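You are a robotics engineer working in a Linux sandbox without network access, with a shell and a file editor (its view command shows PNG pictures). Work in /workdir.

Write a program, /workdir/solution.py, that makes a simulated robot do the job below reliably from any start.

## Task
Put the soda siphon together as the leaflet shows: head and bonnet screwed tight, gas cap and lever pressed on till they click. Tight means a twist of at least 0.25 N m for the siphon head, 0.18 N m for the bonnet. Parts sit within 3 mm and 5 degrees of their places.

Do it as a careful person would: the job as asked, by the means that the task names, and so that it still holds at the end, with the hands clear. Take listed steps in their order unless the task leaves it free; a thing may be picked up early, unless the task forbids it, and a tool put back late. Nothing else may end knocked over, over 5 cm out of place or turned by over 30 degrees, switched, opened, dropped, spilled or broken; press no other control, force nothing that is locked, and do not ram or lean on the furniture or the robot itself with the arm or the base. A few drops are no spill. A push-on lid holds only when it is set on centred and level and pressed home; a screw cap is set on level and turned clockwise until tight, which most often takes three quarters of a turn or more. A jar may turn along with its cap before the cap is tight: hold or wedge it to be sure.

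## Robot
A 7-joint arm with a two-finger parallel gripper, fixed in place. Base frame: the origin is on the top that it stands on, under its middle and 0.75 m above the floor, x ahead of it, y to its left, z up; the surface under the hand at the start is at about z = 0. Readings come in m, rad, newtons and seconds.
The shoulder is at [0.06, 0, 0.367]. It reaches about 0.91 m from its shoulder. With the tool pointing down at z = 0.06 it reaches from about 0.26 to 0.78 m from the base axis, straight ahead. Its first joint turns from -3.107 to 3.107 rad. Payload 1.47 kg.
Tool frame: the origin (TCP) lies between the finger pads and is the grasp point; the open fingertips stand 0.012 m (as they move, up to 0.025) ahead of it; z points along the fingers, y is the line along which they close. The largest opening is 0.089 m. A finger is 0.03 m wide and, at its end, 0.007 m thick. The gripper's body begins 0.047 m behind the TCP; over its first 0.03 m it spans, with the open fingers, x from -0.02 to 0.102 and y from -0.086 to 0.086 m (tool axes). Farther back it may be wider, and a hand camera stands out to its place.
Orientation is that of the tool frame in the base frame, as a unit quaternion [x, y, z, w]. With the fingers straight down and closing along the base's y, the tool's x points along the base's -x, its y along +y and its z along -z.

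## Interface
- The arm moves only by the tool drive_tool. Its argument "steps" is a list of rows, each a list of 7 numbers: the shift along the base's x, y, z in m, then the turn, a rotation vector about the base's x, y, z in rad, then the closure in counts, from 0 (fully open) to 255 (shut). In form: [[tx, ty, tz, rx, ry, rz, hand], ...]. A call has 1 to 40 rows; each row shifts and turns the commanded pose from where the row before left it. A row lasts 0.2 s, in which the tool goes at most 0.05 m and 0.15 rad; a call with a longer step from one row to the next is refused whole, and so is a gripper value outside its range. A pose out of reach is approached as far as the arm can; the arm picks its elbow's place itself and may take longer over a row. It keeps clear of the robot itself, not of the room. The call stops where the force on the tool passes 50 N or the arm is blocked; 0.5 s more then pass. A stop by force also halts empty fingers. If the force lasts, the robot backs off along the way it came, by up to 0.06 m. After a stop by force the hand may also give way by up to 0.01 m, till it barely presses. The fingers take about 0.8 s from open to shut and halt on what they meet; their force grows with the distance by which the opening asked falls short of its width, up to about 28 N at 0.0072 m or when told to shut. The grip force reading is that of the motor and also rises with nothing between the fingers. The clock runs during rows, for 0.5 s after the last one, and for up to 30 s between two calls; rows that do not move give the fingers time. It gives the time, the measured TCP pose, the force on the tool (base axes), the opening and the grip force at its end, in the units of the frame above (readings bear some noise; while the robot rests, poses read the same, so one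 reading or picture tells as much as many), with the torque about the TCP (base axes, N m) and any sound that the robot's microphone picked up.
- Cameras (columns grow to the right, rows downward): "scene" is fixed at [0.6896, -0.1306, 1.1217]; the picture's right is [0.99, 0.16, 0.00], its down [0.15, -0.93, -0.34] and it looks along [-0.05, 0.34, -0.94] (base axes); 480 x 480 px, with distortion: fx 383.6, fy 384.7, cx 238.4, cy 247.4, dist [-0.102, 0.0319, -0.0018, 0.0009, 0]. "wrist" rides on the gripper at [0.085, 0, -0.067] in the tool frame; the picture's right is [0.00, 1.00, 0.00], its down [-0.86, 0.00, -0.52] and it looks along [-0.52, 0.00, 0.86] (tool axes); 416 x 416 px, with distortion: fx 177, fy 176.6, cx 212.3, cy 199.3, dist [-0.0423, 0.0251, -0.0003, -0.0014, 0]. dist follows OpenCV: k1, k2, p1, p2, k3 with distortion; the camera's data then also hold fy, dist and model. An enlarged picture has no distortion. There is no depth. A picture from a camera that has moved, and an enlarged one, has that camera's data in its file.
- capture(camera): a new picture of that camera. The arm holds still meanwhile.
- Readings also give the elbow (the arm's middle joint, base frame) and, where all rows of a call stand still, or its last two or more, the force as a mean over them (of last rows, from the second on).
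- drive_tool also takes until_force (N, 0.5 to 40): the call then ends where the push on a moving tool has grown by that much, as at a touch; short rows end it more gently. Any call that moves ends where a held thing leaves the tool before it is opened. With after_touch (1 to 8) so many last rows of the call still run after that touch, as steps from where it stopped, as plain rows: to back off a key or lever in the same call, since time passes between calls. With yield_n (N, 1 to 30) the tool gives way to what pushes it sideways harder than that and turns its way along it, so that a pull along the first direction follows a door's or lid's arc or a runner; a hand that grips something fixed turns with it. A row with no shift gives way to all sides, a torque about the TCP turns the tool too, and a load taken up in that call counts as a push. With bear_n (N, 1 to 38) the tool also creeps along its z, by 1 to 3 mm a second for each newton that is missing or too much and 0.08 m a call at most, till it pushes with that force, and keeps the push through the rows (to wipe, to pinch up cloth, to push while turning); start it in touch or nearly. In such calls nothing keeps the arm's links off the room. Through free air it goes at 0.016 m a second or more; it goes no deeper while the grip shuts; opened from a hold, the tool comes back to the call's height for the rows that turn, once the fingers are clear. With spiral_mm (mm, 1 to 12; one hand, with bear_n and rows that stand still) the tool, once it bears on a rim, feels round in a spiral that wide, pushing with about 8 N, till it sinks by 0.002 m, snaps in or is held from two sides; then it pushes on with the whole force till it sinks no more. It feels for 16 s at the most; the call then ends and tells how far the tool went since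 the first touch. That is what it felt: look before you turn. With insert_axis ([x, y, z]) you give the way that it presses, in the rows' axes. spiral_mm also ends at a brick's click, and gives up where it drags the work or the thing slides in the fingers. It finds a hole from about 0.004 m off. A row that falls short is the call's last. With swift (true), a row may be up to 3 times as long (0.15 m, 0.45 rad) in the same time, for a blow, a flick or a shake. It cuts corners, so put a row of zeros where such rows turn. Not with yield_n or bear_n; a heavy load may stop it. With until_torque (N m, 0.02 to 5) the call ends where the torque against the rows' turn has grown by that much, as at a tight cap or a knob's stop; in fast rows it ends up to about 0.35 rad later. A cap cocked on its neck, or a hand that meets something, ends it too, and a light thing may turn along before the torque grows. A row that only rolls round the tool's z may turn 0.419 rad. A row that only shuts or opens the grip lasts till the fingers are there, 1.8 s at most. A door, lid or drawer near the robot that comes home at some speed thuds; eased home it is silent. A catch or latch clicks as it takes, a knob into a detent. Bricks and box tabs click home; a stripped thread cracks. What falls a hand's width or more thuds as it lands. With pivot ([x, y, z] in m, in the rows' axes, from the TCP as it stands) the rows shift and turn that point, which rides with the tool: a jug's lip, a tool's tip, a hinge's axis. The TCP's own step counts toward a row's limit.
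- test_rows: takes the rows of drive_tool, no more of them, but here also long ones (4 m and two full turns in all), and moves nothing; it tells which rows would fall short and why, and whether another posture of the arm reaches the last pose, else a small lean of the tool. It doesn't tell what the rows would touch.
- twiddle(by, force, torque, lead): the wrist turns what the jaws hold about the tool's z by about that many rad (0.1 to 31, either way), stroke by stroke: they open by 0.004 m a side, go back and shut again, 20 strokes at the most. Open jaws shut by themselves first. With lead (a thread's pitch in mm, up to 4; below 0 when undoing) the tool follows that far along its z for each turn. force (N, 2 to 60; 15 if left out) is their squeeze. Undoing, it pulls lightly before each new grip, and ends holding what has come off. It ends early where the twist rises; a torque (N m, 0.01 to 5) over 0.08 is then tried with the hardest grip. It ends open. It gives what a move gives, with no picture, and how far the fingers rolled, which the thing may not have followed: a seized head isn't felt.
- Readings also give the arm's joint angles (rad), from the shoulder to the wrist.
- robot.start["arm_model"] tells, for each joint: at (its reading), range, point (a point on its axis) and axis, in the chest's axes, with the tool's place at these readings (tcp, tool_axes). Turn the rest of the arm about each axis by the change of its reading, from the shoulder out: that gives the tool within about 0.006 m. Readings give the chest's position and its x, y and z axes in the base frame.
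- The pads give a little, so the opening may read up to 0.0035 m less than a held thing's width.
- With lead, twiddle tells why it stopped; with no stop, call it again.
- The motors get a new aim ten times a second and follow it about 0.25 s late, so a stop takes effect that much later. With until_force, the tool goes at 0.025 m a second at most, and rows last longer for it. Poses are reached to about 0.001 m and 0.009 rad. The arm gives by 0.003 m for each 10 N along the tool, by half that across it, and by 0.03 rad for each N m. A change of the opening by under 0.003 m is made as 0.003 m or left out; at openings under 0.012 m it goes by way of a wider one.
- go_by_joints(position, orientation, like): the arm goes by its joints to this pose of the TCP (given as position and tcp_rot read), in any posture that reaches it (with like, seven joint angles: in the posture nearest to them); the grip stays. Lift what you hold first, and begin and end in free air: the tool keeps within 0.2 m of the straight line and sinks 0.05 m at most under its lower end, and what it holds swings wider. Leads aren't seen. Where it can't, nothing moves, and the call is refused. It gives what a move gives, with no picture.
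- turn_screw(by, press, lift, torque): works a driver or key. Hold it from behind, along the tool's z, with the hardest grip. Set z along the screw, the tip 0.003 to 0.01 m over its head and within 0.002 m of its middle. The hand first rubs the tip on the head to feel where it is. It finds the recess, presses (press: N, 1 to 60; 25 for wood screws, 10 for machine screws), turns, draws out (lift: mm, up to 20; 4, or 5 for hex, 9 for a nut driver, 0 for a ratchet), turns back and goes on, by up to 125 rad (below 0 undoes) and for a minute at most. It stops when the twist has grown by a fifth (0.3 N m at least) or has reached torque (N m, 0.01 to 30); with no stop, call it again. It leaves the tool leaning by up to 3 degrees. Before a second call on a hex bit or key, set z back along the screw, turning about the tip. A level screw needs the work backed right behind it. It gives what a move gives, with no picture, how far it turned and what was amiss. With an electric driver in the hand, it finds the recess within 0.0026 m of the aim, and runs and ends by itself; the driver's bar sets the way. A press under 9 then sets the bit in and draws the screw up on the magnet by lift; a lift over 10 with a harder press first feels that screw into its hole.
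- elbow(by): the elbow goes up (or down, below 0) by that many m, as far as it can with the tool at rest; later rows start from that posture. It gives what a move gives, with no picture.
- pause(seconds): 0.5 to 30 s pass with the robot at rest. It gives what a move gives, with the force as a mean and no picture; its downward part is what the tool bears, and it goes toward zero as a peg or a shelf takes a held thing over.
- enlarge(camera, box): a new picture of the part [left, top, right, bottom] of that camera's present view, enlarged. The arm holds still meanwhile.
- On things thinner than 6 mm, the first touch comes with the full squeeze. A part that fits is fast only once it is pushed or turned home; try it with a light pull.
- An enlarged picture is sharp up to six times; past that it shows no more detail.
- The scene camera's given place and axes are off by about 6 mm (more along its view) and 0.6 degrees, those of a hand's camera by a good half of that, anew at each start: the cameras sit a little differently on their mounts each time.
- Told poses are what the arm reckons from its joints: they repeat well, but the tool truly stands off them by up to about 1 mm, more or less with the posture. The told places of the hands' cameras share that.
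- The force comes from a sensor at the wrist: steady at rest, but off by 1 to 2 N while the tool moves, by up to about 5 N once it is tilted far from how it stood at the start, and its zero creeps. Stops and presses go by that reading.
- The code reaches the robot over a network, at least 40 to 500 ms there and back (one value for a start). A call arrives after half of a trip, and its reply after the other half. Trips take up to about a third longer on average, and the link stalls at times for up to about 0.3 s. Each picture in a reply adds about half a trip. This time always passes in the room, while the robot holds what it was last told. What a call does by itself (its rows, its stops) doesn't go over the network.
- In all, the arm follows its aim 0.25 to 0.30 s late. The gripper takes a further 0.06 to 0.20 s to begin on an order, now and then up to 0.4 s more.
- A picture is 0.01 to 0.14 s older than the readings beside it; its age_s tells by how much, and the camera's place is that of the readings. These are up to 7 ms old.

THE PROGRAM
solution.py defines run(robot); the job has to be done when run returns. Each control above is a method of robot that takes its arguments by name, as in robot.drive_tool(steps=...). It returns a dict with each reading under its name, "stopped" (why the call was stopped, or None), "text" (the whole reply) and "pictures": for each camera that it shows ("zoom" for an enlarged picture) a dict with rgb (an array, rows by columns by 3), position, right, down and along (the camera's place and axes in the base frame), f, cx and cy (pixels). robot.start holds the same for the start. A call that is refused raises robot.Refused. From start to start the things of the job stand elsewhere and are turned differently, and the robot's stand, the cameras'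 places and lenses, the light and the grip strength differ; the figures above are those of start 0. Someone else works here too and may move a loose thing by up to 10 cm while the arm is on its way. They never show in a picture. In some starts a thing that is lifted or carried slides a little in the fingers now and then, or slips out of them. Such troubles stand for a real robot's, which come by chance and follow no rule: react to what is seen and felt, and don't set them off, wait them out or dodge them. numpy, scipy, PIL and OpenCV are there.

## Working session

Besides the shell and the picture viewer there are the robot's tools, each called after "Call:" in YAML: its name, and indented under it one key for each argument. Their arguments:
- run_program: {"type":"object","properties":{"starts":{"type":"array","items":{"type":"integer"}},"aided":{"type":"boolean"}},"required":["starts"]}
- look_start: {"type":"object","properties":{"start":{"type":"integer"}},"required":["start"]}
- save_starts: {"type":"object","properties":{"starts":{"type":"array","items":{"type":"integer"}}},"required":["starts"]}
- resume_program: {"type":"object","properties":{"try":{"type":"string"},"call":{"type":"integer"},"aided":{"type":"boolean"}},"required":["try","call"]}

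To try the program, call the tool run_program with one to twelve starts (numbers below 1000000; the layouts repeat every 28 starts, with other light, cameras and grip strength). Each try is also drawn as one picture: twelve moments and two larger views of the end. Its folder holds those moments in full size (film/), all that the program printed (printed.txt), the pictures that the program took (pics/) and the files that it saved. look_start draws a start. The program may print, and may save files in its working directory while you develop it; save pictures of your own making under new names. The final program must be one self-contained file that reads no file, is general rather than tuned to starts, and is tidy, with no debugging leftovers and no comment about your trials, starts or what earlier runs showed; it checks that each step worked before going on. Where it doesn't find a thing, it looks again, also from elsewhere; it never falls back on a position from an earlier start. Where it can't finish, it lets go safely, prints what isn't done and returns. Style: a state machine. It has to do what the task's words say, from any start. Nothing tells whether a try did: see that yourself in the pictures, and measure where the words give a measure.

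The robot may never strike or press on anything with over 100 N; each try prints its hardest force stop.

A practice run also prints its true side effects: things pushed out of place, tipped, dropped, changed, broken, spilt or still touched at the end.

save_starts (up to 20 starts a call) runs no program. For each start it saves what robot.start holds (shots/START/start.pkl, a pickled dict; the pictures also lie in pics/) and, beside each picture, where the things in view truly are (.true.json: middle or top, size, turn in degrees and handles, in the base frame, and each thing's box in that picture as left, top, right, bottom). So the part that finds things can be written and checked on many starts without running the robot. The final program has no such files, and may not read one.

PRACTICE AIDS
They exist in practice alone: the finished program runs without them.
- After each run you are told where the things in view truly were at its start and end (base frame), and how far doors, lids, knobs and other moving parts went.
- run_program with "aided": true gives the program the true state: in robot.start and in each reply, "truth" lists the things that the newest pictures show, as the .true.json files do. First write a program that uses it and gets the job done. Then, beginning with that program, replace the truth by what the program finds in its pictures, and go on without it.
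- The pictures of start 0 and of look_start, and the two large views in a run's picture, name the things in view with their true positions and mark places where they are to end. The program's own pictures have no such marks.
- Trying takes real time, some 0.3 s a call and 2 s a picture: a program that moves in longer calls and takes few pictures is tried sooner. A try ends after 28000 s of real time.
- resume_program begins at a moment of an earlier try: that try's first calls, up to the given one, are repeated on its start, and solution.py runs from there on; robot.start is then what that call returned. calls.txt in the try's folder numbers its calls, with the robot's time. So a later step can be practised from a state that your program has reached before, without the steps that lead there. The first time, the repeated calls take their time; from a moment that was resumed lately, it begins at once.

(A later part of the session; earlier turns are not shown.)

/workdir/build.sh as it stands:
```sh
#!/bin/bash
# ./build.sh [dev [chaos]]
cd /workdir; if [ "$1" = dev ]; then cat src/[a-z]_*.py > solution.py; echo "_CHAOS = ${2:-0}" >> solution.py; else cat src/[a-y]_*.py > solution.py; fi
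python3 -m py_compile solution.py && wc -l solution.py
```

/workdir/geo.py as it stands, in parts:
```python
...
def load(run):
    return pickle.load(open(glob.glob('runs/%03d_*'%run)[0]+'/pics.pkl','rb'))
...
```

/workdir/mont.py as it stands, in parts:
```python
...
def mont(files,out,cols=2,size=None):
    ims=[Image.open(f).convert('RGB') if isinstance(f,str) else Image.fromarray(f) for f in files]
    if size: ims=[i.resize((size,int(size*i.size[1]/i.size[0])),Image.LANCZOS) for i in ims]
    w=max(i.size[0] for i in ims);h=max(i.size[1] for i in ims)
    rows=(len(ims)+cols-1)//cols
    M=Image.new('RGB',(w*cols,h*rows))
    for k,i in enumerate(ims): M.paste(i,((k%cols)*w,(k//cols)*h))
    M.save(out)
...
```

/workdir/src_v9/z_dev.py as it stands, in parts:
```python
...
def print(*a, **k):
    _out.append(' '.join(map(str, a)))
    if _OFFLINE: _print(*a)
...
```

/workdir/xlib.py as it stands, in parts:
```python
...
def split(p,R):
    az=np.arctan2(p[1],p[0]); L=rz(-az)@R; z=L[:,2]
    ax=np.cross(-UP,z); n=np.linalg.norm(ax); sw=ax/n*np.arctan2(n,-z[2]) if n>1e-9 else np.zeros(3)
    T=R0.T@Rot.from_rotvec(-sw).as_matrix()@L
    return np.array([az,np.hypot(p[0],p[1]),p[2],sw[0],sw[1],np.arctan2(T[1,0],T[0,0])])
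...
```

```bash
cd /workdir && cat src/c_table.py; sed -n 168,186p src/f_job.py; cat mont.py | head -30
```

```text
# ----------------------------------------------------------------------------- the table

BORE_HEIGHT = 0.170
POST_HEIGHT = 0.168
RACK = (-0.055, 0.015, 0.018)   # where the riser tube stands in the board's post
UNKNOWN_HEIGHT = 0.28           # the leaflet and whatever else hides the table count as this tall
SLOPE = ((0.03, 0.08), (0.06, 0.14), (0.09, 0.2))   # its height up to so far behind its foot
NO_WALL = shift(-3 * X)
CELL = 2 * MM                   # of the map of the table


def bottle_spots(views):
    """Places where a grey column stands on a brown plate with bare table round it."""
    ground = ground_grid((0.5, 0), 0.55, 5 * MM, 0.015)
    plate = mean_seen(mosaic(views, BOTTLE.colours, ground))
    table = mean_seen(mosaic(views, ("table",), ground))
    column = np.mean([mean_seen(mosaic(views, ("grey",), ground + UP * height))
                      for height in (0.09, 0.12, 0.15)], axis=0)
    score = ring_mean(plate, 9, 14) * ring_mean(table, 22, 27) * ring_mean(column, 0, 4)
    return [np.array([*spot[:2], BORE_HEIGHT]) for spot in peaks(score, ground, 0.1, 15)[:3]]


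def find_base(thing, telltale, views, grid, allowed):
    """Pose of a thing by its flat base; a piece on that base tells which way round it is."""
    colour = mean_seen(mosaic(views, thing.colours, grid + UP * thing.pieces[0][1, 0, 2]))
    cell, options = grid[1, 0, 0] - grid[0, 0, 0], []
    half = int(0.11 / cell)
    for yaw in np.radians(np.arange(0, 360, 5)):
        base = placed(turn(UP * yaw), thing.pieces[0])[..., [1, 0]] / cell + half
        score = cv2.filter2D(colour, -1, template(filled([base], 2 * half + 1))) * allowed
        options.append((score.max(), shift(grid.reshape(-1, 3)[score.argmax()]) @ turn(UP * yaw)))
    options = distinct(options, 4)
    doubt = (5 * MM, 5 * MM, 1e-5, 1e-5, 1e-5, 0.1)
    poses = [fit(thing, guess, views, doubt, 5 * MM)[0] for score, guess in options
             if score >= 0.9 * options[0][0]]
    return max(poses, key=lambda pose: fit(telltale, pose, views, np.full(6, MM))[1])


def racked(part, pose):
    return part is RISER and lean(pose) < 0.3


def showing(part, pose):
    """Middle and radius of what shows of a loose part."""
    if racked(part, pose):
        return placed(pose, UP * 0.16), 0.025
    return placed(pose, part.middle), 1.3 * part.size + 0.006


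def racked_riser(guess, views):
    """A score and the pose of the riser tube in the board's post, where only its top shows."""
    pose, support = fit(RISER, guess, views, (4 * MM, 4 * MM, MM, 1e-3, 1e-3, 1e-3), 5 * MM,
                        POST_HEIGHT)
    flange = placed(pose, drum(153, 153.1, 9.5))
    likeness = mean_seen(mosaic(views, RISER.colours, flange)).mean()
    return np.sqrt(likeness) * support, at_height(pose, RACK[2])


def seated(part, guess, views, above=-1.0, any_way_round=False):
    """Pose of a part on the siphon, and the share of its outline that lies on edges."""
    doubt = (2 * MM, 2 * MM, 2 * MM, 0.005, 0.005, 0.1 if any_way_round else 0.03)
    yaws = np.arange(42 if any_way_round else 1) * np.pi / 21
    return max((fit(part, guess @ turn(UP * yaw), views, doubt, 3 * MM, above) for yaw in yaws),
               key=itemgetter(1))


class Relief:
    """Heights of obstacles on a millimetre grid, each widened by a margin."""
    CORNER, CELLS = np.array([-0.4, -1.0]), (1600, 2000)

    def __init__(self, prisms, margin):
        self.heights, pen = np.zeros(self.CELLS, np.uint16), max(1, int(2 * margin / MM))
        for polygon, top in sorted(prisms, key=lambda prism: prism[1]):
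            corners = [np.round((polygon - self.CORNER)[:, ::-1] / MM).astype(np.int32)]
            cv2.fillPoly(self.heights, corners, round(top / MM))
            cv2.polylines(self.heights, corners, True, round(top / MM), pen)

    def at(self, points):
        cells = np.round((points[..., :2] - self.CORNER) / MM).astype(int)
        cells = np.clip(cells, 0, np.subtract(self.CELLS, 1))
        return self.heights[cells[..., 0], cells[..., 1]] * MM

    def clearance(self, points):
        return (points[..., 2] - self.at(points)).min(axis=-1)


def prisms_of(pieces, pose):
    corners = [placed(pose, piece.reshape(-1, 3)).astype(np.float32) for piece in pieces]
    return [(cv2.convexHull(points[:, :2].copy())[:, 0], points[:, 2].max()) for points in corners]


def from_shelf(points):
    """Distance of the nearest of the points from the top of the robot's stand."""
    return np.linalg.norm(points - np.clip(points, SHELF[0, 0], SHELF[1, 2]), axis=-1).min()


def overhung(points):
    return from_shelf(np.maximum(points, (-1, -1, SHELF[0, 0, 2]))) < 6 * MM


def drawn_back(tool, points):
    """The tool's pose, moved back along its lean until its points are not under the shelf."""
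    for back in np.arange(0, 0.09, 0.01):
        pose = shift(-back * tool[:3, 2] * (1, 1, 0)) @ tool
        if not overhung(placed(pose, points)):
            break
    return pose


def tidied(mask, operation, radius):
    kernel = cv2.getStructuringElement(cv2.MORPH_ELLIPSE, (2 * int(radius / CELL) + 1,) * 2)
    return cv2.morphologyEx(mask.astype(np.uint8), operation, kernel) > 0


def room_in(mask):
    """Each cell's distance from the border of the mask."""
    return cv2.distanceTransform(mask.astype(np.uint8), cv2.DIST_L2, 5) * CELL


def find_wall(hull, feet):
    """The side of the table's hull with most points at which something rises from the table.

    The pose's x axis points from the wall into the room.
    """
    sides = [(feet[feet @ level(yaw) < edge + 6 * MM], yaw) for yaw in np.arange(0, 6.28, 0.005)
             if (edge := (hull @ level(yaw)).min()) < -0.25]
    points, yaw = max(sides, key=lambda side: len(side[0]))
    if len(points) * CELL < 0.06:
        return NO_WALL
    middle = points.mean(axis=0)
    slope = np.polyfit((points - middle) @ level(yaw + np.pi / 2), points @ level(yaw), 1)[0]
    return shift(middle) @ turn(UP * (yaw - slope))


class Table:
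    """Where everything stands, as made out from pictures taken all round above the bottle."""

    def __init__(self, views, bore):
        self.bore, self.parts = bore, {}
        self.grid = ground_grid(bore, 0.56, CELL, 0)
        coarse = self.grid[::2, ::2]
        away = np.linalg.norm((coarse - bore)[..., :2], axis=2)
        self.fixtures = {STAND: np.eye(4),
                         BOTTLE: find_base(BOTTLE, HOLDER, views, coarse, away < 3 * MM),
                         BOARD: find_base(BOARD, POST, views, coarse, away > 0.11)}
        bottle, board = (prisms_of(thing.pieces, self.fixtures[thing]) for thing in (BOTTLE, BOARD))
        rack = prisms_of(POST.pieces, raised(self.fixtures[BOARD], 0.025))
        self.ground = Relief(bottle[:2] + board[:1], 0)
        self.screens = Relief(bottle[2:] + rack, 3 * MM)
        self.wooden, self.ruddy = np.full((2, *self.grid.shape[:2]), -1.0)
        self.map_room(views)

    def map_room(self, views):
        """Adds views to the map of the bare table, the wall, and large things in the way."""
        for strength, colours in ((self.wooden, ["table"]),
                                  (self.ruddy, ["table", "brown", "red"])):
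            strength[:] = np.fmax.reduce([strength, *mosaic(views, colours, self.grid)])
        bare = tidied(self.wooden > 0.5, cv2.MORPH_OPEN, 0.008).astype(np.uint8)
        _, labels, stats, _ = cv2.connectedComponentsWithStats(bare)
        self.bare = labels == 1 + stats[1:, cv2.CC_STAT_AREA].argmax()
        hull = cv2.convexHull(np.argwhere(self.bare))[:, 0]
        top = filled([hull[:, ::-1]], len(self.grid)) > 0
        floor = tidied((self.ruddy > 0.5) & ~top, cv2.MORPH_OPEN, 0.02)
        hidden = ~self.bare & ~floor & (self.ground.at(self.grid) == 0)
        solid = tidied(hidden & (self.wooden >= 0), cv2.MORPH_OPEN, 0.02)
        feet = self.bare & (room_in(~solid) < 1.5 * CELL)
        self.wall = find_wall(self.grid[tuple(hull.T)], self.grid[feet])
        hidden &= placed(inverse(self.wall), self.grid)[..., 0] > 2 * CELL
        self.large = tidied(hidden, cv2.MORPH_OPEN, 0.033)
        self.fringe = hidden & (room_in(~self.large) < 0.015)
        self.inland = room_in(top & ~self.large) > 0.008
        self.heights = np.full(self.large.shape, UNKNOWN_HEIGHT)
        by_wall = placed(inverse(self.wall), self.grid)[..., 0] < 0.33
        for depth, height in reversed(SLOPE):
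            ahead = self.grid - self.grid[0, 0] + self.wall[:3, 0] * (depth + 0.015)
            free = sample(room_in(~self.large), ahead[..., [1, 0]] / CELL) > 0.015
            self.heights[by_wall & free] = height

    def prisms(self, without=None):
        """Outlines and heights of all that stands on the table."""
        parts = [prism for part, pose in self.parts.items()
                 for prism in prisms_of(part.pieces, pose)]
        unknown = self.large | self.fringe & (Relief(parts, 0.015).at(self.grid) == 0)
        steps = [(self.grid[contour[:, 0, 1], contour[:, 0, 0], :2], height)
                 for height in np.unique(self.heights)
                 for contour in cv2.findContours(np.uint8(unknown & (self.heights >= height)),
                                                 cv2.RETR_EXTERNAL, cv2.CHAIN_APPROX_SIMPLE)[0]]
        return steps + [prism for thing, pose in {**self.fixtures, **self.parts}.items()
                        if thing is not without for prism in prisms_of(thing.pieces, pose)]

    def enter(self, part, pose):
        """Notes a measured pose; a part that lies against the wall tells where that is."""
        self.parts[part] = pose
        gap = placed(inverse(self.wall) @ pose, part.corners)[:, 0].min()
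        if gap < 0.01:
            self.wall = self.wall @ shift(X * gap)

    def below(self, point):
        """The spot under `point` on the table, the plate, the holder or the board."""
        return np.array([*point[:2], self.ground.at(point)])

    def in_sight(self, spot, views):
        """The views in which neither the bottle, the post nor the shelf hides the spot."""
        steps = np.linspace(0.05, 0.8, 100)[:, None]
        lines = [spot + steps * (view.pose[:3, 3] - spot) for view in views]
        return [view for view, line in zip(views, lines) if view.shows(view.project(spot), 12)
                and self.screens.clearance(line) > 0 and from_shelf(line) > 0]

    def vacant(self):
        """Cells in which nothing known stands, not even a screw of the plate."""
        screws = [drum(0, 30, 4, x=x, y=y) for x, y in product((-63, 63), repeat=2)]
        known = [prism for thing, pose in {**self.fixtures, **self.parts}.items()
                 for prism in prisms_of(thing.pieces, pose)]
        taken = Relief(known + prisms_of(screws, self.fixtures[BOTTLE]), 0)
        return self.inland & (taken.at(self.grid) <= self.ground.at(self.grid))

    def fits_in(self, part, pose):
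        """Whether no other thing is known to be in that place."""
        middle = placed(pose, part.middle)
        return self.screens.at(middle) == 0 and all(
            np.linalg.norm(placed(other_pose, other.surface) - middle, axis=1).min() > 9 * MM
            for other, other_pose in self.parts.items())

    def search(self, parts, views, doubted=(), leaning=False):
        """Enters those of the parts that the views show, the surest sightings first."""
        if RISER in parts and RISER not in self.parts:
            score, pose = racked_riser(self.fixtures[BOARD] @ shift(RACK), views)
            if score > 0.25:
                self.parts[RISER] = pose
        vacant, sightings = self.vacant(), []
        for part in (part for part in parts if part not in self.parts):
            radius, belief = part.girth * MM / CELL, partial(trust, part, doubted, 1.2)
            heights = self.ground.at(self.grid) + min(part.middle[2], 0.015)
            colour = mean_seen(mosaic(views, part.colours, self.grid + UP * heights[..., None]))
            colour *= self.inland
            blob = ring_mean(colour, 0, radius) - 0.7 * ring_mean(colour, radius + 4, radius + 9)
            for spot in map(self.below, peaks(blob * vacant, self.grid, 0.08, 13)[:8]):
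                score, pose = recognise(part, self.in_sight(spot, views), spot,
                                        part.size / 3 + 8 * MM, belief, leaning)
                sightings.append((score * belief(pose), part, pose))
        for score, part, pose in sorted(sightings, key=first, reverse=True):
            if score > 0.28 and part not in self.parts and self.fits_in(part, pose):
                self.parts[part] = pose

    def free_spots(self, shoulder, count=3):
        """Roomy spots of bare table within easy reach, ahead of the robot if there are any."""
        room = room_in(self.bare & (Relief(self.prisms(), 0).at(self.grid) == 0))
        reach = np.linalg.norm((self.grid - shoulder)[..., :2], axis=2)
        away = np.linalg.norm((self.grid - self.bore)[..., :2], axis=2)
        score = (np.minimum(room, 0.13) - 0.1 * away - np.maximum(np.abs(reach - 0.47) - 0.08, 0)
                 - 0.2 * np.maximum(0.2 - self.grid[..., 0], 0))
        return peaks(score, self.grid, 0, 41)[:count]
                self.table.parts.update(self.installed)
            else:
                self.table.map_room(views)
            self.table.search(parts, views, self.doubted)
            if self.setbacks % 2:
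                self.table.search([self.part], views, self.doubted, leaning=True)
            if self.part in self.table.parts:
                return State.PREPARE if self.early is None else State.LOCATE
        self.doubted.clear()
        self.setbacks += 2
        raise Setback("it is not to be seen", State.SURVEY)

    def prepare(self):
        """Sees which parts the finished siphon would put out of reach."""
        table, siphon = self.table, prisms_of(SIPHON.pieces, at_height(shift(self.bore), 0))
        self.early = [part for part in (SPRING, PIN, BONNET, CAP, LEVER) if part in table.parts
                      and not Planner(part, table, self.arm.chain, siphon).fetch(table.parts[part])]
        return State.LOCATE

import sys
from PIL import Image
def mont(files,out,cols=2,size=None):
    ims=[Image.open(f).convert('RGB') if isinstance(f,str) else Image.fromarray(f) for f in files]
    if size: ims=[i.resize((size,int(size*i.size[1]/i.size[0])),Image.LANCZOS) for i in ims]
    w=max(i.size[0] for i in ims);h=max(i.size[1] for i in ims)
    rows=(len(ims)+cols-1)//cols
    M=Image.new('RGB',(w*cols,h*rows))
    for k,i in enumerate(ims): M.paste(i,((k%cols)*w,(k//cols)*h))
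    M.save(out)
if __name__=='__main__':
    mont(sys.argv[4:],sys.argv[1],int(sys.argv[2]),int(sys.argv[3]) or None)
```

```bash
cd /workdir && ls runs/035_start65/pics | grep png | awk '{printf "%s ", $1}' | cut -c1-2600
```

```text
000_scene.png 000_wrist.png 002_zoom.png 006_zoom.png 010_zoom.png 012_zoom.png 015_zoom.png 017_zoom.png 019_zoom.png 020_zoom.png 021_zoom.png 024_zoom.png 025_zoom.png 026_zoom.png 028_zoom.png 029_zoom.png 030_zoom.png 033_zoom.png 034_zoom.png 035_zoom.png 038_zoom.png 040_zoom.png 043_zoom.png 045_zoom.png 047_zoom.png 049_zoom.png 050_zoom.png 052_zoom.png 053_zoom.png 054_zoom.png 057_zoom.png 058_zoom.png 059_zoom.png 061_zoom.png 062_zoom.png 063_zoom.png 067_zoom.png 070_zoom.png 072_zoom.png 075_zoom.png 086_zoom.png 099_zoom.png 102_zoom.png 104_zoom.png 107_zoom.png 110_zoom.png 112_zoom.png 118_zoom.png 132_zoom.png 141_zoom.png 143_zoom.png 145_zoom.png 147_zoom.png 157_zoom.png 173_zoom.png 175_zoom.png 178_zoom.png 181_zoom.png 183_zoom.png 185_zoom.png 190_zoom.png 202_zoom.png 211_zoom.png 213_zoom.png 215_zoom.png 217_zoom.png 227_zoom.png 285_zoom.png 287_zoom.png 289_zoom.png 292_zoom.png 294_zoom.png 297_zoom.png 299_zoom.png 301_zoom.png 303_zoom.png 305_zoom.png 308_zoom.png 309_zoom.png 310_zoom.png 312_zoom.png 313_zoom.png 314_zoom.png 317_zoom.png 318_zoom.png 319_zoom.png 321_zoom.png 322_zoom.png 323_zoom.png 326_zoom.png 328_zoom.png 330_zoom.png 333_zoom.png 342_zoom.png 355_zoom.png 358_zoom.png 360_zoom.png 362_zoom.png 364_zoom.png 366_zoom.png 368_zoom.png 377_zoom.png 386_zoom.png 388_zoom.png 390_zoom.png 393_zoom.png 395_zoom.png 397_zoom.png 401_zoom.png 417_zoom.png 418_zoom.png 419_zoom.png 421_zoom.png 422_zoom.png 423_zoom.png 426_zoom.png 427_zoom.png 428_zoom.png 430_zoom.png 431_zoom.png 432_zoom.png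 435_zoom.png 437_zoom.png 439_zoom.png 442_zoom.png 443_zoom.png 444_zoom.png 446_zoom.png 447_zoom.png 448_zoom.png 451_zoom.png 452_zoom.png 453_zoom.png 455_zoom.png 456_zoom.png 457_zoom.png 460_zoom.png 462_zoom.png 464_zoom.png 467_zoom.png 468_zoom.png 469_zoom.png 471_zoom.png 472_zoom.png 473_zoom.png 475_zoom.png 476_zoom.png 477_zoom.png 479_zoom.png 480_zoom.png 481_zoom.png 485_zoom.png 486_zoom.png 487_zoom.png 489_zoom.png 490_zoom.png 491_zoom.png 493_zoom.png 494_zoom.png 495_zoom.png 497_zoom.png 498_zoom.png 499_zoom.png 502_zoom.png 503_zoom.png 504_zoom.png 506_zoom.png 507_zoom.png 508_zoom.png 510_zoom.png 511_zoom.png 512_zoom.png 514_zoom.png 515_zoom.png 516_zoom.png 519_zoom.png 520_zoom.png 521_zoom.png 524_zoom.png 525_zoom.png 526_zoom.png 528_zoom.png 529_zoom.png 530_zoom.png 532_zoom.png 533_zoom.png 534_zoom.png 537_zoom.png 538_zoom.png 539_zoom.png 541_zoom.png 542_zoom.png 543_zoom.png 545_zoom.png 546_zoom.png 547_zoom.png 549_zoom.png 550_zoom.png 551_zoom.png 553_zoom.pn
```

```bash
cd /workdir && P=runs/035_start65/pics; python3 mont.py m.png 4 320 $P/{393,395,397,401,417,418,419,421,422,423,426,427,428,430,431,432}_zoom.png
```

```text
(no output)
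```

View /workdir/m.png

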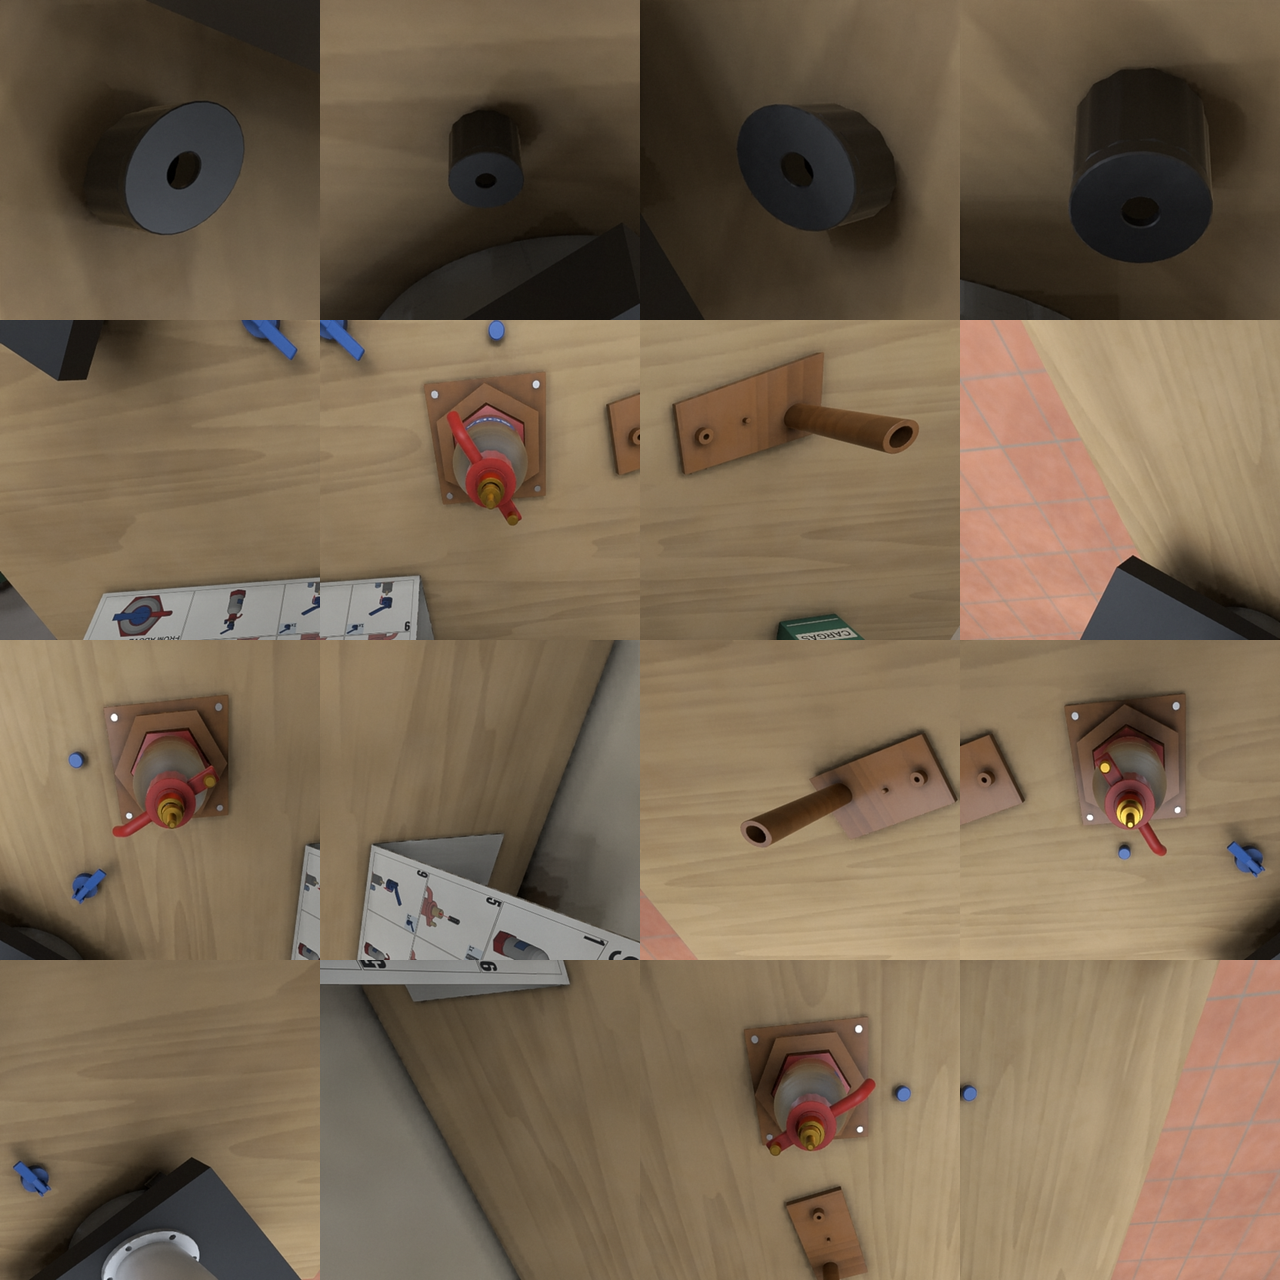

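```bash
cd /workdir && cat > t52.py <<'E'
import json,glob,numpy as np,cv2
from mont import mont
from PIL import Image
P='runs/035_start65/pics'
pt=np.array([0.115,-0.075,0.015]); out=[]
for f in sorted(glob.glob(P+'/*_zoom.json')):
    n=int(f.split('/')[-1][:3])
    if n<410: continue
    d=json.load(open(f)); R=np.array([d['right'],d['down'],d['along']]); l=R@(pt-d['position'])
    if l[2]<=0: continue
    im=np.array(Image.open(f[:-4]+'png').convert('RGB')); u,v=d['f']*l[0]/l[2]+d['cx'],d['f']*l[1]/l[2]+d['cy']
    if 30<u<im.shape[1]-30 and 30<v<im.shape[0]-30:
        r=int(d['f']*0.09/l[2]); c=cv2.getRectSubPix(im,(2*r,2*r),(float(u),float(v)))
        out.append((d['position'][0]-0.0,n,np.round(d['position'],2),np.uint8(255*(c/255)**0.55)))
out.sort(key=lambda o:-o[0]); seen=[];sel=[]
for o in out:
    if not any(np.abs(o[2]-s).max()<0.04 for s in seen): seen.append(o[2]); sel.append(o)
print([(o[1],o[2].tolist()) for o in sel[:8]])
mont([o[3] for o in sel[:8]],'m.png',4,320)
E
python3 t52.py
```

```text
[(547, [0.69, -0.07, 0.49]), (786, [0.68, 0.14, 0.49]), (619, [0.66, -0.2, 0.49]), (453, [0.51, -0.03, 0.49]), (526, [0.43, -0.3, 0.49]), (512, [0.4, 0.11, 0.49]), (817, [0.38, -0.11, 0.49]), (800, [0.38, 0.24, 0.49])]
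```

View /workdir/m.png

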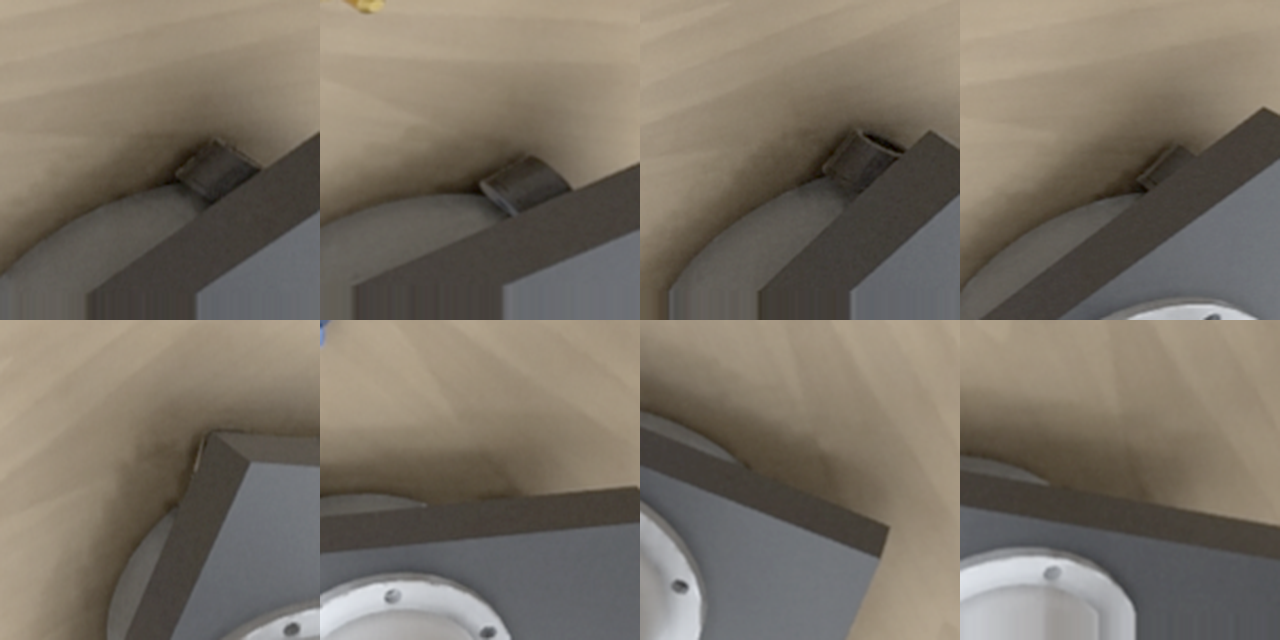

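```bash
cd /workdir && cat > t53.py <<'E'
"""one picture per CHECK (close-ups centred on the siphon's axis with the open hand)"""
import json,glob,sys,numpy as np,cv2
from mont import mont
from PIL import Image
def checks(run,b):
    P=f'runs/{run}/pics'; groups=[]
    for f in sorted(glob.glob(P+'/*_zoom.json')):
        n=int(f.split('/')[-1].split('_')[0]); d=json.load(open(f))
        R=np.array([d['right'],d['down'],d['along']]); l=R@(np.array([*b,0.195])-d['position'])
        if l[2]<=0 or not 0.3<d['position'][2]<0.42: continue
        im=Image.open(f[:-4]+'png'); W=im.size[0]
        u,v=d['f']*l[0]/l[2]+d['cx'],d['f']*l[1]/l[2]+d['cy']
        if np.hypot(u-W/2,v-W/2)/d['f']*l[2]<0.045 and W/d['f']*l[2]<0.22:
            r=int(d['f']*0.045/l[2]); c=cv2.getRectSubPix(np.array(im.convert('RGB')),(2*r,2*r),(float(u),float(v)))
            c=cv2.resize(c,(200,200),interpolation=cv2.INTER_AREA)
            if groups and n-groups[-1][-1][0]<=5: groups[-1].append((n,c))
            else: groups.append([(n,c)])
    out=[]
    for g in groups:
        if len(g)>=3:
            n,c=g[1]; cv2.putText(c,f'{run[-2:]}:{n}',(3,14),0,0.5,(255,255,0),1); out.append(c)
    return out
rows=[]
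for a in sys.argv[1:]:
    run,x,y=a.split(','); c=checks(run,(float(x),float(y))); print(run,len(c)); rows.append(c)
N=max(map(len,rows))
mont([c for r in rows for c in r+[np.zeros((200,200,3),np.uint8)]*(N-len(r))],'m.png',N,170)
E
python3 t53.py 035_start62,.6,.244 035_start63,.5,.195 035_start64,.55,.195 035_start66,.45,.295 035_start67,.526,.18 035_start68,.5,-.145 035_start69,.549,.195 035_start70,.45,-.295 035_start71,.527,-.109
```

```text
035_start62 8
035_start63 8
035_start64 8
035_start66 8
035_start67 8
035_start68 8
035_start69 9
035_start70 8
035_start71 8
```

View /workdir/m.png

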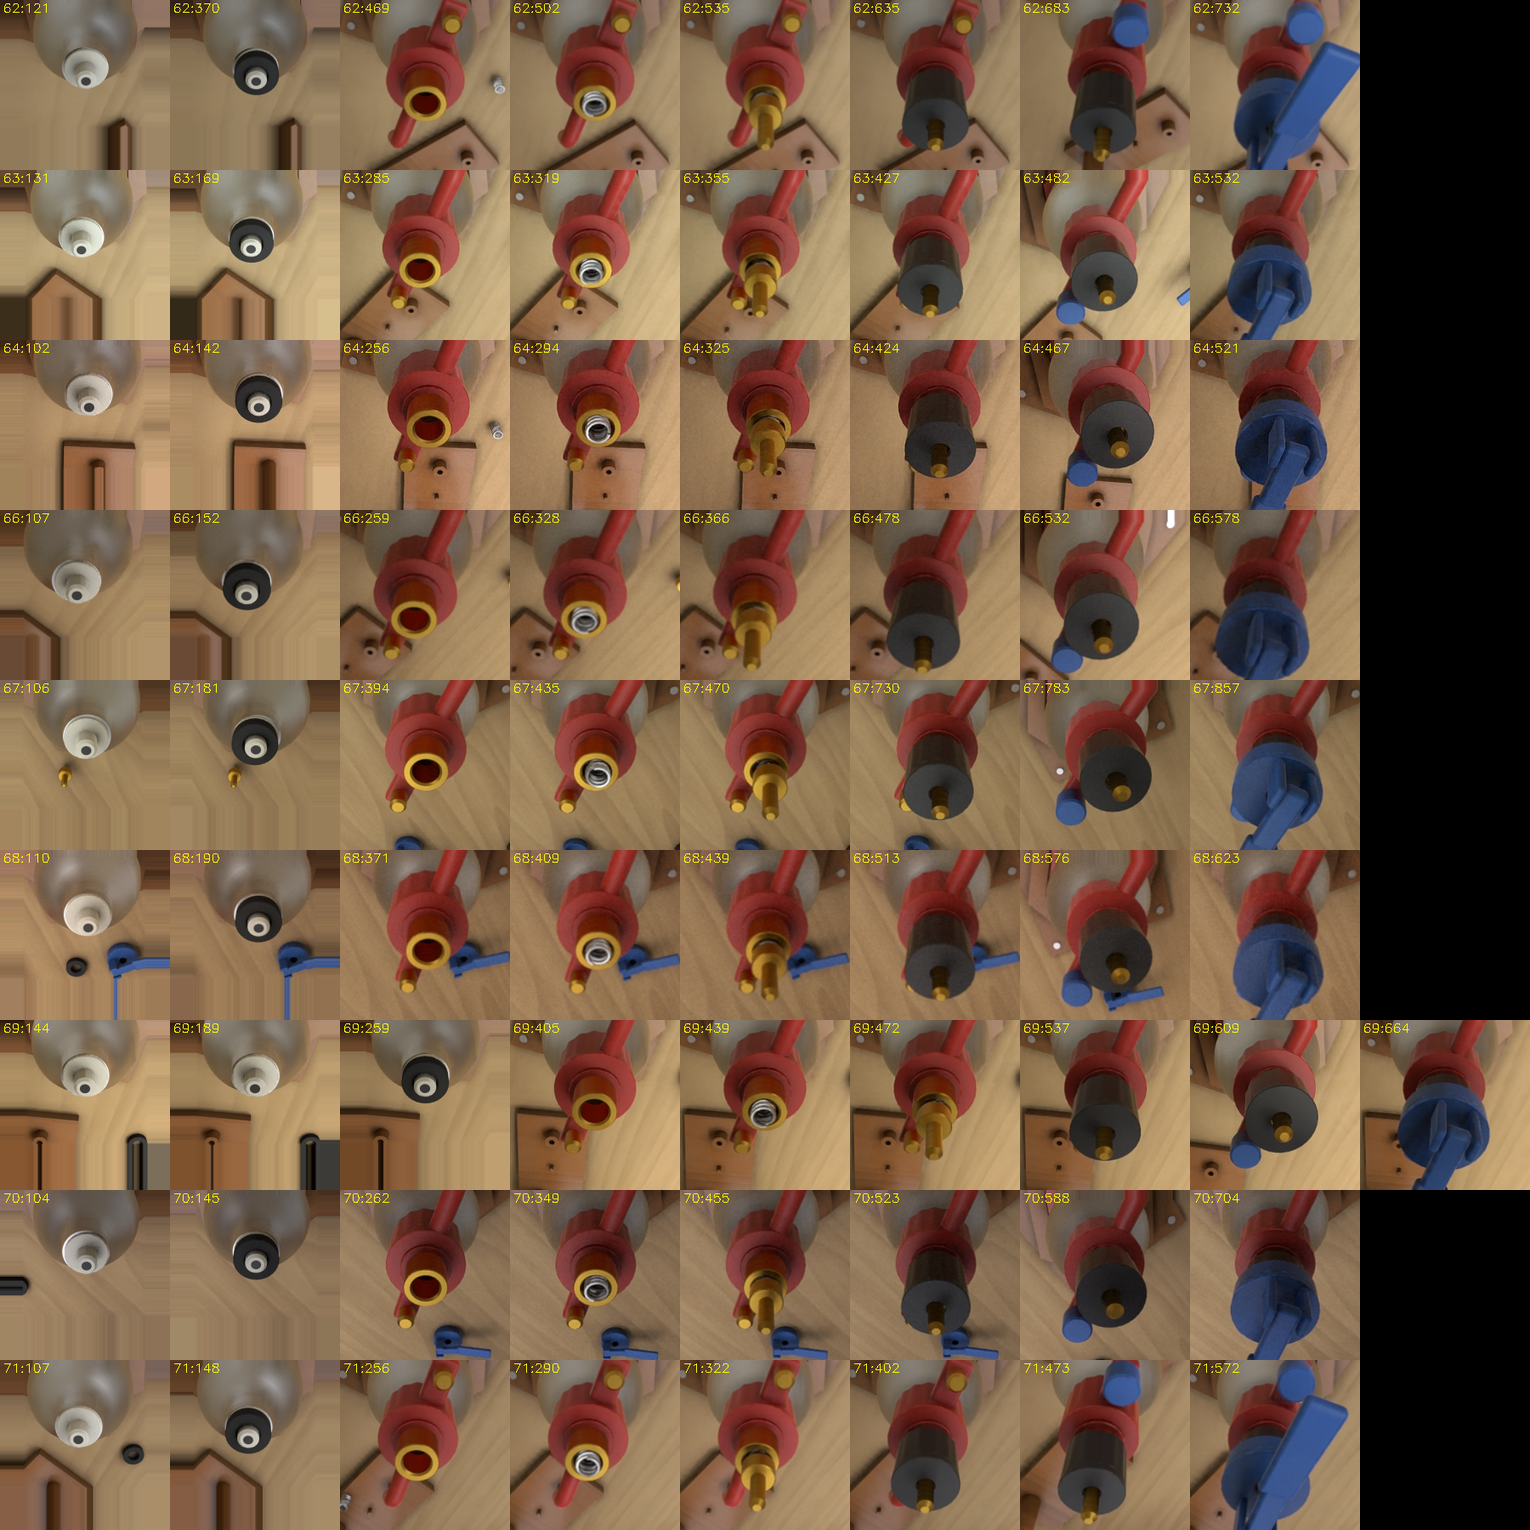

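```bash
cd /workdir
./build.sh dev
```

```text
1995 solution.py
```

Call:
run_program:
  starts: [72,73,74,75,76,77,78,79,80,81]
  aided: true

```text
start 72: the program ran to its end; ended at 964 s after 522 calls; force stops 0; side effects: none; picture: runs/036_start72/film.png
truly, at the start (base frame, m): riser tube middle [0.197, 0.18, 0.101], turned 30.0 degrees; neck seal middle [0.46, 0.377, 0.004], turned -3.0 degrees; valve spring middle [0.316, 0.196, 0.025], turned -65.0 degrees; valve pin middle [0.378, 0.182, 0.021], turned 50.0 degrees; siphon head middle [0.826, 0.14, 0.02], turned -95.0 degrees; bonnet middle [0.501, 0.09, 0.014], turned -49.0 degrees; gas cap middle [0.693, 0.052, 0.008], turned 41.0 degrees; soda lever middle [0.702, 0.255, 0.02], turned -69.0 degrees; gas cartridge box middle [0.08, 0.595, 0.036], turned 6.0 degrees; peg board middle [0.252, 0.195, 0.084], turned 30.0 degrees; siphon bottle middle [0.5, 0.245, 0.088], turned 0.0 degrees
truly, at the end (base frame, m): valve pin middle [0.5, 0.244, 0.22], turned -103.0 degrees; siphon head middle [0.509, 0.245, 0.182], turned 89.0 degrees; bonnet middle [0.5, 0.245, 0.212], turned -88.0 degrees; gas cap middle [0.462, 0.246, 0.189], turned -139.0 degrees; soda lever middle [0.482, 0.245, 0.236], turned 89.0 degrees; siphon bottle middle [0.5, 0.245, 0.088], turned 1.0 degrees; peg board middle [0.252, 0.195, 0.084], turned 30.0 degrees
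The siphon is put together.
calls 522 t=963 cpu 87

start 73: the program ran to its end; ended at 890 s after 468 calls; force stops 0; side effects: none; picture: runs/036_start73/film.png
truly, at the start (base frame, m): riser tube middle [0.498, 0.525, 0.101], turned -111.0 degrees; neck seal middle [0.236, 0.25, 0.004], turned -55.0 degrees; valve spring middle [0.638, 0.393, 0.011], turned -33.0 degrees; valve pin middle [0.34, 0.337, 0.021], turned 136.0 degrees; siphon head middle [0.254, 0.386, 0.02], turned 45.0 degrees; bonnet middle [0.454, 0.161, 0.014], turned -78.0 degrees; gas cap middle [0.501, 0.189, 0.008], turned 179.0 degrees; soda lever middle [0.228, 0.112, 0.02], turned 98.0 degrees; siphon bottle middle [0.385, 0.251, 0.088], turned -135.0 degrees; leaflet middle [0.313, -0.153, 0.133], turned -128.0 degrees
truly, at the end (base frame, m): valve pin middle [0.386, 0.252, 0.22], turned 114.0 degrees; siphon head middle [0.395, 0.253, 0.182], turned 102.0 degrees; bonnet middle [0.386, 0.251, 0.212], turned -76.0 degrees; gas cap middle [0.349, 0.243, 0.189], turned 11.0 degrees; soda lever middle [0.368, 0.248, 0.236], turned 102.0 degrees; siphon bottle middle [0.386, 0.251, 0.088], turned -135.0 degrees; peg board middle [0.464, 0.479, 0.084], turned -111.0 degrees; leaflet middle [0.313, -0.153, 0.133], turned -128.0 degrees
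The siphon is put together.
calls 468 t=890 cpu 65

start 74: the program ran to its end; ended at 970 s after 542 calls; force stops 0; side effects: none; picture: runs/036_start74/film.png
truly, at the start (base frame, m): riser tube middle [0.322, 0.235, 0.101], turned -20.0 degrees; neck seal middle [0.181, -0.039, 0.004], turned 121.0 degrees; valve spring middle [0.427, 0.031, 0.016], turned 119.0 degrees; valve pin middle [0.262, 0.074, 0.021], turned 51.0 degrees; siphon head middle [0.7, -0.383, 0.02], turned -71.0 degrees; bonnet middle [0.514, -0.196, 0.014], turned 35.0 degrees; gas cap middle [0.396, -0.139, 0.008], turned -87.0 degrees; soda lever middle [0.617, -0.027, 0.02], turned 146.0 degrees; siphon bottle middle [0.456, -0.039, 0.088], turned -45.0 degrees; leaflet middle [0.82, 0.042, 0.133], turned -44.0 degrees; peg board middle [0.369, 0.202, 0.084], turned -20.0 degrees
truly, at the end (base frame, m): valve pin middle [0.455, -0.039, 0.22], turned 20.0 degrees; siphon head middle [0.448, -0.035, 0.182], turned -121.0 degrees; bonnet middle [0.456, -0.039, 0.212], turned -6.0 degrees; gas cap middle [0.488, -0.059, 0.189], turned -114.0 degrees; soda lever middle [0.471, -0.048, 0.236], turned -121.0 degrees; siphon bottle middle [0.456, -0.039, 0.088], turned -45.0 degrees; peg board middle [0.369, 0.202, 0.084], turned -20.0 degrees; leaflet middle [0.82, 0.042, 0.133], turned -44.0 degrees
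The siphon is put together.
calls 542 t=970 cpu 70

start 75: the program ran to its end; ended at 1176 s after 544 calls; force stops 0; side effects: none; picture: runs/036_start75/film.png
truly, at the start (base frame, m): riser tube middle [0.386, 0.365, 0.101], turned 21.0 degrees; neck seal middle [0.547, 0.104, 0.004], turned -55.0 degrees; valve spring middle [0.461, 0.133, 0.011], turned 97.0 degrees; valve pin middle [0.281, 0.285, 0.021], turned -177.0 degrees; siphon head middle [0.75, 0.365, 0.02], turned -122.0 degrees; bonnet middle [0.765, 0.125, 0.014], turned 95.0 degrees; gas cap middle [0.734, 0.256, 0.008], turned -21.0 degrees; soda lever middle [0.595, 0.359, 0.02], turned 157.0 degrees; siphon bottle middle [0.6, 0.245, 0.088], turned 0.0 degrees
truly, at the end (base frame, m): valve pin middle [0.6, 0.245, 0.22], turned 91.0 degrees; siphon head middle [0.609, 0.245, 0.182], turned 90.0 degrees; bonnet middle [0.6, 0.245, 0.212], turned -50.0 degrees; gas cap middle [0.562, 0.245, 0.189], turned 180.0 degrees; soda lever middle [0.582, 0.246, 0.236], turned 88.0 degrees; siphon bottle middle [0.6, 0.245, 0.088], turned 1.0 degrees; peg board middle [0.442, 0.371, 0.084], turned 21.0 degrees; leaflet middle [0.841, 0.566, 0.133], turned 5.0 degrees
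bonnet, PICK: it has been moved
bonnet, LOCATE: it is not where it was seen
The siphon is put together.
calls 544 t=1175 cpu 88

start 76: the program ran to its end; ended at 1401 s after 768 calls; force stops 0; side effects: none; picture: runs/036_start76/film.png
truly, at the start (base frame, m): riser tube middle [0.257, 0.131, 0.101], turned -18.0 degrees; neck seal middle [0.473, 0.091, 0.004], turned -76.0 degrees; valve spring middle [0.319, 0.278, 0.011], turned 177.0 degrees; valve pin middle [0.453, 0.136, 0.021], turned 98.0 degrees; siphon head middle [0.653, 0.316, 0.02], turned -56.0 degrees; bonnet middle [0.529, 0.301, 0.014], turned -34.0 degrees; gas cap middle [0.716, 0.146, 0.008], turned -131.0 degrees; soda lever middle [0.799, 0.119, 0.02], turned -150.0 degrees; gas cartridge box middle [0.13, 0.545, 0.036], turned 6.0 degrees; peg board middle [0.305, 0.1, 0.084], turned -18.0 degrees
truly, at the end (base frame, m): valve pin middle [0.55, 0.194, 0.22], turned 147.0 degrees; siphon head middle [0.559, 0.194, 0.182], turned 86.0 degrees; bonnet middle [0.55, 0.194, 0.212], turned -113.0 degrees; gas cap middle [0.512, 0.197, 0.189], turned 48.0 degrees; soda lever middle [0.532, 0.196, 0.236], turned 86.0 degrees; siphon bottle middle [0.55, 0.194, 0.088], turned 0.0 degrees; peg board middle [0.305, 0.1, 0.084], turned -18.0 degrees
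bonnet, PLACE: a move was cut short (stopped in row 2: the held thing left the tool; the commanded pose is now
bonnet, SET_DOWN: a move was cut short (the held thing left the tool; the commanded pose is now the measured o
bonnet, SET_DOWN: a move was cut short (the held thing left the tool; the commanded pose is now the measured o
The siphon is put together.
calls 768 t=1400 cpu 127

start 77: the program ran to its end; ended at 1026 s after 493 calls; force stops 0; side effects: none; picture: runs/036_start77/film.png
truly, at the start (base frame, m): riser tube middle [0.207, 0.378, 0.101], turned 32.0 degrees; neck seal middle [0.318, 0.229, 0.004], turned -100.0 degrees; valve spring middle [0.213, 0.211, 0.011], turned -178.0 degrees; valve pin middle [0.343, 0.121, 0.021], turned 78.0 degrees; siphon head middle [0.646, 0.139, 0.02], turned -66.0 degrees; bonnet middle [0.261, 0.248, 0.014], turned 101.0 degrees; gas cap middle [0.478, 0.181, 0.008], turned -156.0 degrees; soda lever middle [0.667, 0.434, 0.02], turned -20.0 degrees; peg board middle [0.262, 0.394, 0.084], turned 32.0 degrees; siphon bottle middle [0.45, 0.295, 0.088], turned 0.0 degrees; gas cartridge box middle [0.03, 0.645, 0.036], turned 6.0 degrees
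truly, at the end (base frame, m): valve pin middle [0.45, 0.295, 0.22], turned -64.0 degrees; siphon head middle [0.458, 0.297, 0.182], turned 102.0 degrees; bonnet middle [0.45, 0.295, 0.212], turned 116.0 degrees; gas cap middle [0.412, 0.287, 0.189], turned 32.0 degrees; soda lever middle [0.432, 0.291, 0.236], turned 102.0 degrees; siphon bottle middle [0.45, 0.295, 0.088], turned 0.0 degrees; peg board middle [0.262, 0.394, 0.084], turned 32.0 degrees; leaflet middle [0.669, 0.615, 0.133], turned -4.0 degrees
The siphon is put together.
calls 493 t=1026 cpu 70

start 78: the program ran to its end; ended at 869 s after 505 calls; force stops 0; side effects: none; picture: runs/036_start78/film.png
truly, at the start (base frame, m): riser tube middle [0.647, -0.245, 0.101], turned -143.0 degrees; neck seal middle [0.381, -0.112, 0.004], turned 46.0 degrees; valve spring middle [0.706, -0.375, 0.011], turned -4.0 degrees; valve pin middle [0.256, -0.414, 0.021], turned 105.0 degrees; siphon head middle [0.136, -0.268, 0.02], turned -80.0 degrees; bonnet middle [0.023, -0.275, 0.014], turned 69.0 degrees; gas cap middle [-0.003, -0.325, 0.008], turned 95.0 degrees; soda lever middle [0.238, -0.143, 0.02], turned 131.0 degrees; leaflet middle [0.146, -0.547, 0.133], turned 178.0 degrees; siphon bottle middle [0.35, -0.295, 0.088], turned 180.0 degrees
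truly, at the end (base frame, m): valve pin middle [0.35, -0.295, 0.22], turned -145.0 degrees; siphon head middle [0.352, -0.304, 0.182], turned 18.0 degrees; bonnet middle [0.349, -0.295, 0.212], turned -9.0 degrees; gas cap middle [0.338, -0.259, 0.189], turned -155.0 degrees; soda lever middle [0.344, -0.278, 0.236], turned 18.0 degrees; siphon bottle middle [0.349, -0.295, 0.088], turned 179.0 degrees; peg board middle [0.594, -0.265, 0.084], turned -143.0 degrees; leaflet middle [0.146, -0.547, 0.133], turned 178.0 degrees
The siphon is put together.
calls 505 t=869 cpu 63

start 79: the program ran to its end; ended at 1314 s after 796 calls; force stops 0; side effects: none; picture: runs/036_start79/film.png
truly, at the start (base frame, m): riser tube middle [0.18, 0.176, 0.101], turned 24.0 degrees; neck seal middle [0.57, 0.25, 0.004], turned -61.0 degrees; valve pin middle [0.35, 0.364, 0.021], turned 151.0 degrees; siphon head middle [0.556, 0.355, 0.02], turned -52.0 degrees; bonnet middle [0.443, 0.181, 0.014], turned -132.0 degrees; gas cap middle [0.608, 0.192, 0.008], turned 127.0 degrees; soda lever middle [0.674, 0.207, 0.02], turned -13.0 degrees; siphon bottle middle [0.45, 0.295, 0.088], turned 0.0 degrees; peg board middle [0.236, 0.185, 0.084], turned 24.0 degrees
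truly, at the end (base frame, m): valve pin middle [0.45, 0.296, 0.22], turned 7.0 degrees; siphon head middle [0.459, 0.297, 0.182], turned 101.0 degrees; bonnet middle [0.45, 0.295, 0.212], turned -173.0 degrees; gas cap middle [0.412, 0.288, 0.189], turned 176.0 degrees; soda lever middle [0.432, 0.292, 0.236], turned 100.0 degrees; siphon bottle middle [0.45, 0.295, 0.088], turned 0.0 degrees; peg board middle [0.236, 0.185, 0.084], turned 25.0 degrees; leaflet middle [0.604, 0.577, 0.133], turned 14.0 degrees
gas cap, PLACE: it does not go on
gas cap, PLACE: it does not go on
The siphon is put together.
calls 796 t=1314 cpu 95

start 80: the program ran to its end; ended at 1433 s after 808 calls; force stops 0; side effects: none; picture: runs/036_start80/film.png
truly, at the start (base frame, m): riser tube middle [0.247, 0.271, 0.101], turned -14.0 degrees; neck seal middle [0.329, 0.121, 0.004], turned 147.0 degrees; valve pin middle [0.639, 0.114, 0.021], turned 119.0 degrees; siphon head middle [0.698, 0.272, 0.02], turned 78.0 degrees; bonnet middle [0.807, 0.172, 0.014], turned 99.0 degrees; gas cap middle [0.587, -0.01, 0.008], turned 155.0 degrees; soda lever middle [0.809, 0.312, 0.02], turned 68.0 degrees; siphon bottle middle [0.5, 0.245, 0.088], turned 0.0 degrees; peg board middle [0.297, 0.244, 0.084], turned -14.0 degrees
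truly, at the end (base frame, m): valve pin middle [0.5, 0.244, 0.22], turned -59.0 degrees; siphon head middle [0.491, 0.244, 0.182], turned -87.0 degrees; bonnet middle [0.5, 0.245, 0.212], turned -60.0 degrees; gas cap middle [0.538, 0.247, 0.189], turned 161.0 degrees; soda lever middle [0.518, 0.246, 0.236], turned -87.0 degrees; siphon bottle middle [0.5, 0.245, 0.088], turned 0.0 degrees; peg board middle [0.296, 0.243, 0.084], turned -14.0 degrees
soda lever, PICK: it has been moved
soda lever, LOCATE: it is not where it was seen
valve spring, LOCATE: it is not where it was seen
valve spring, LOCATE: it is not where it was seen
valve spring, LOCATE: it is not where it was seen
valve spring, LOCATE: it is not where it was seen
valve spring, LOCATE: it is not where it was seen
valve spring, LOCATE: it is not where it was seen
valve spring, LOCATE: it is not where it was seen
The siphon is put together.
calls 808 t=1433 cpu 210

start 81: the program ran to its end; ended at 1171 s after 596 calls; force stops 0; side effects: none; picture: runs/036_start81/film.png
truly, at the start (base frame, m): riser tube middle [0.185, 0.346, 0.101], turned 16.0 degrees; neck seal middle [0.31, 0.171, 0.004], turned 120.0 degrees; valve spring middle [0.434, 0.394, 0.011], turned 66.0 degrees; valve pin middle [0.599, 0.4, 0.021], turned 64.0 degrees; siphon head middle [0.687, 0.38, 0.02], turned 152.0 degrees; bonnet middle [0.442, 0.155, 0.014], turned 163.0 degrees; gas cap middle [0.706, 0.196, 0.008], turned -70.0 degrees; soda lever middle [0.751, 0.091, 0.02], turned -74.0 degrees; peg board middle [0.242, 0.347, 0.084], turned 16.0 degrees; siphon bottle middle [0.45, 0.295, 0.088], turned 0.0 degrees
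truly, at the end (base frame, m): valve pin middle [0.449, 0.295, 0.22], turned -84.0 degrees; siphon head middle [0.458, 0.296, 0.182], turned 101.0 degrees; bonnet middle [0.45, 0.295, 0.212], turned 170.0 degrees; gas cap middle [0.412, 0.287, 0.189], turned -64.0 degrees; soda lever middle [0.432, 0.291, 0.236], turned 102.0 degrees; siphon bottle middle [0.45, 0.295, 0.088], turned 0.0 degrees; peg board middle [0.242, 0.346, 0.084], turned 16.0 degrees
siphon head, SET_DOWN: a move was cut short (stopped in row 2: the held thing left the tool; the commanded pos
gas cap, PLACE: a move was cut short (the held thing left the tool; the commanded pose is now the measured one
gas cap, PLACE: a move was cut short (the held thing left the tool; the commanded pose is now the measured one
gas cap, SET_DOWN: a move was cut short (stopped in row 4: the held thing left the tool; the commanded pose is
The siphon is put together.
calls 596 t=1171 cpu 139
```

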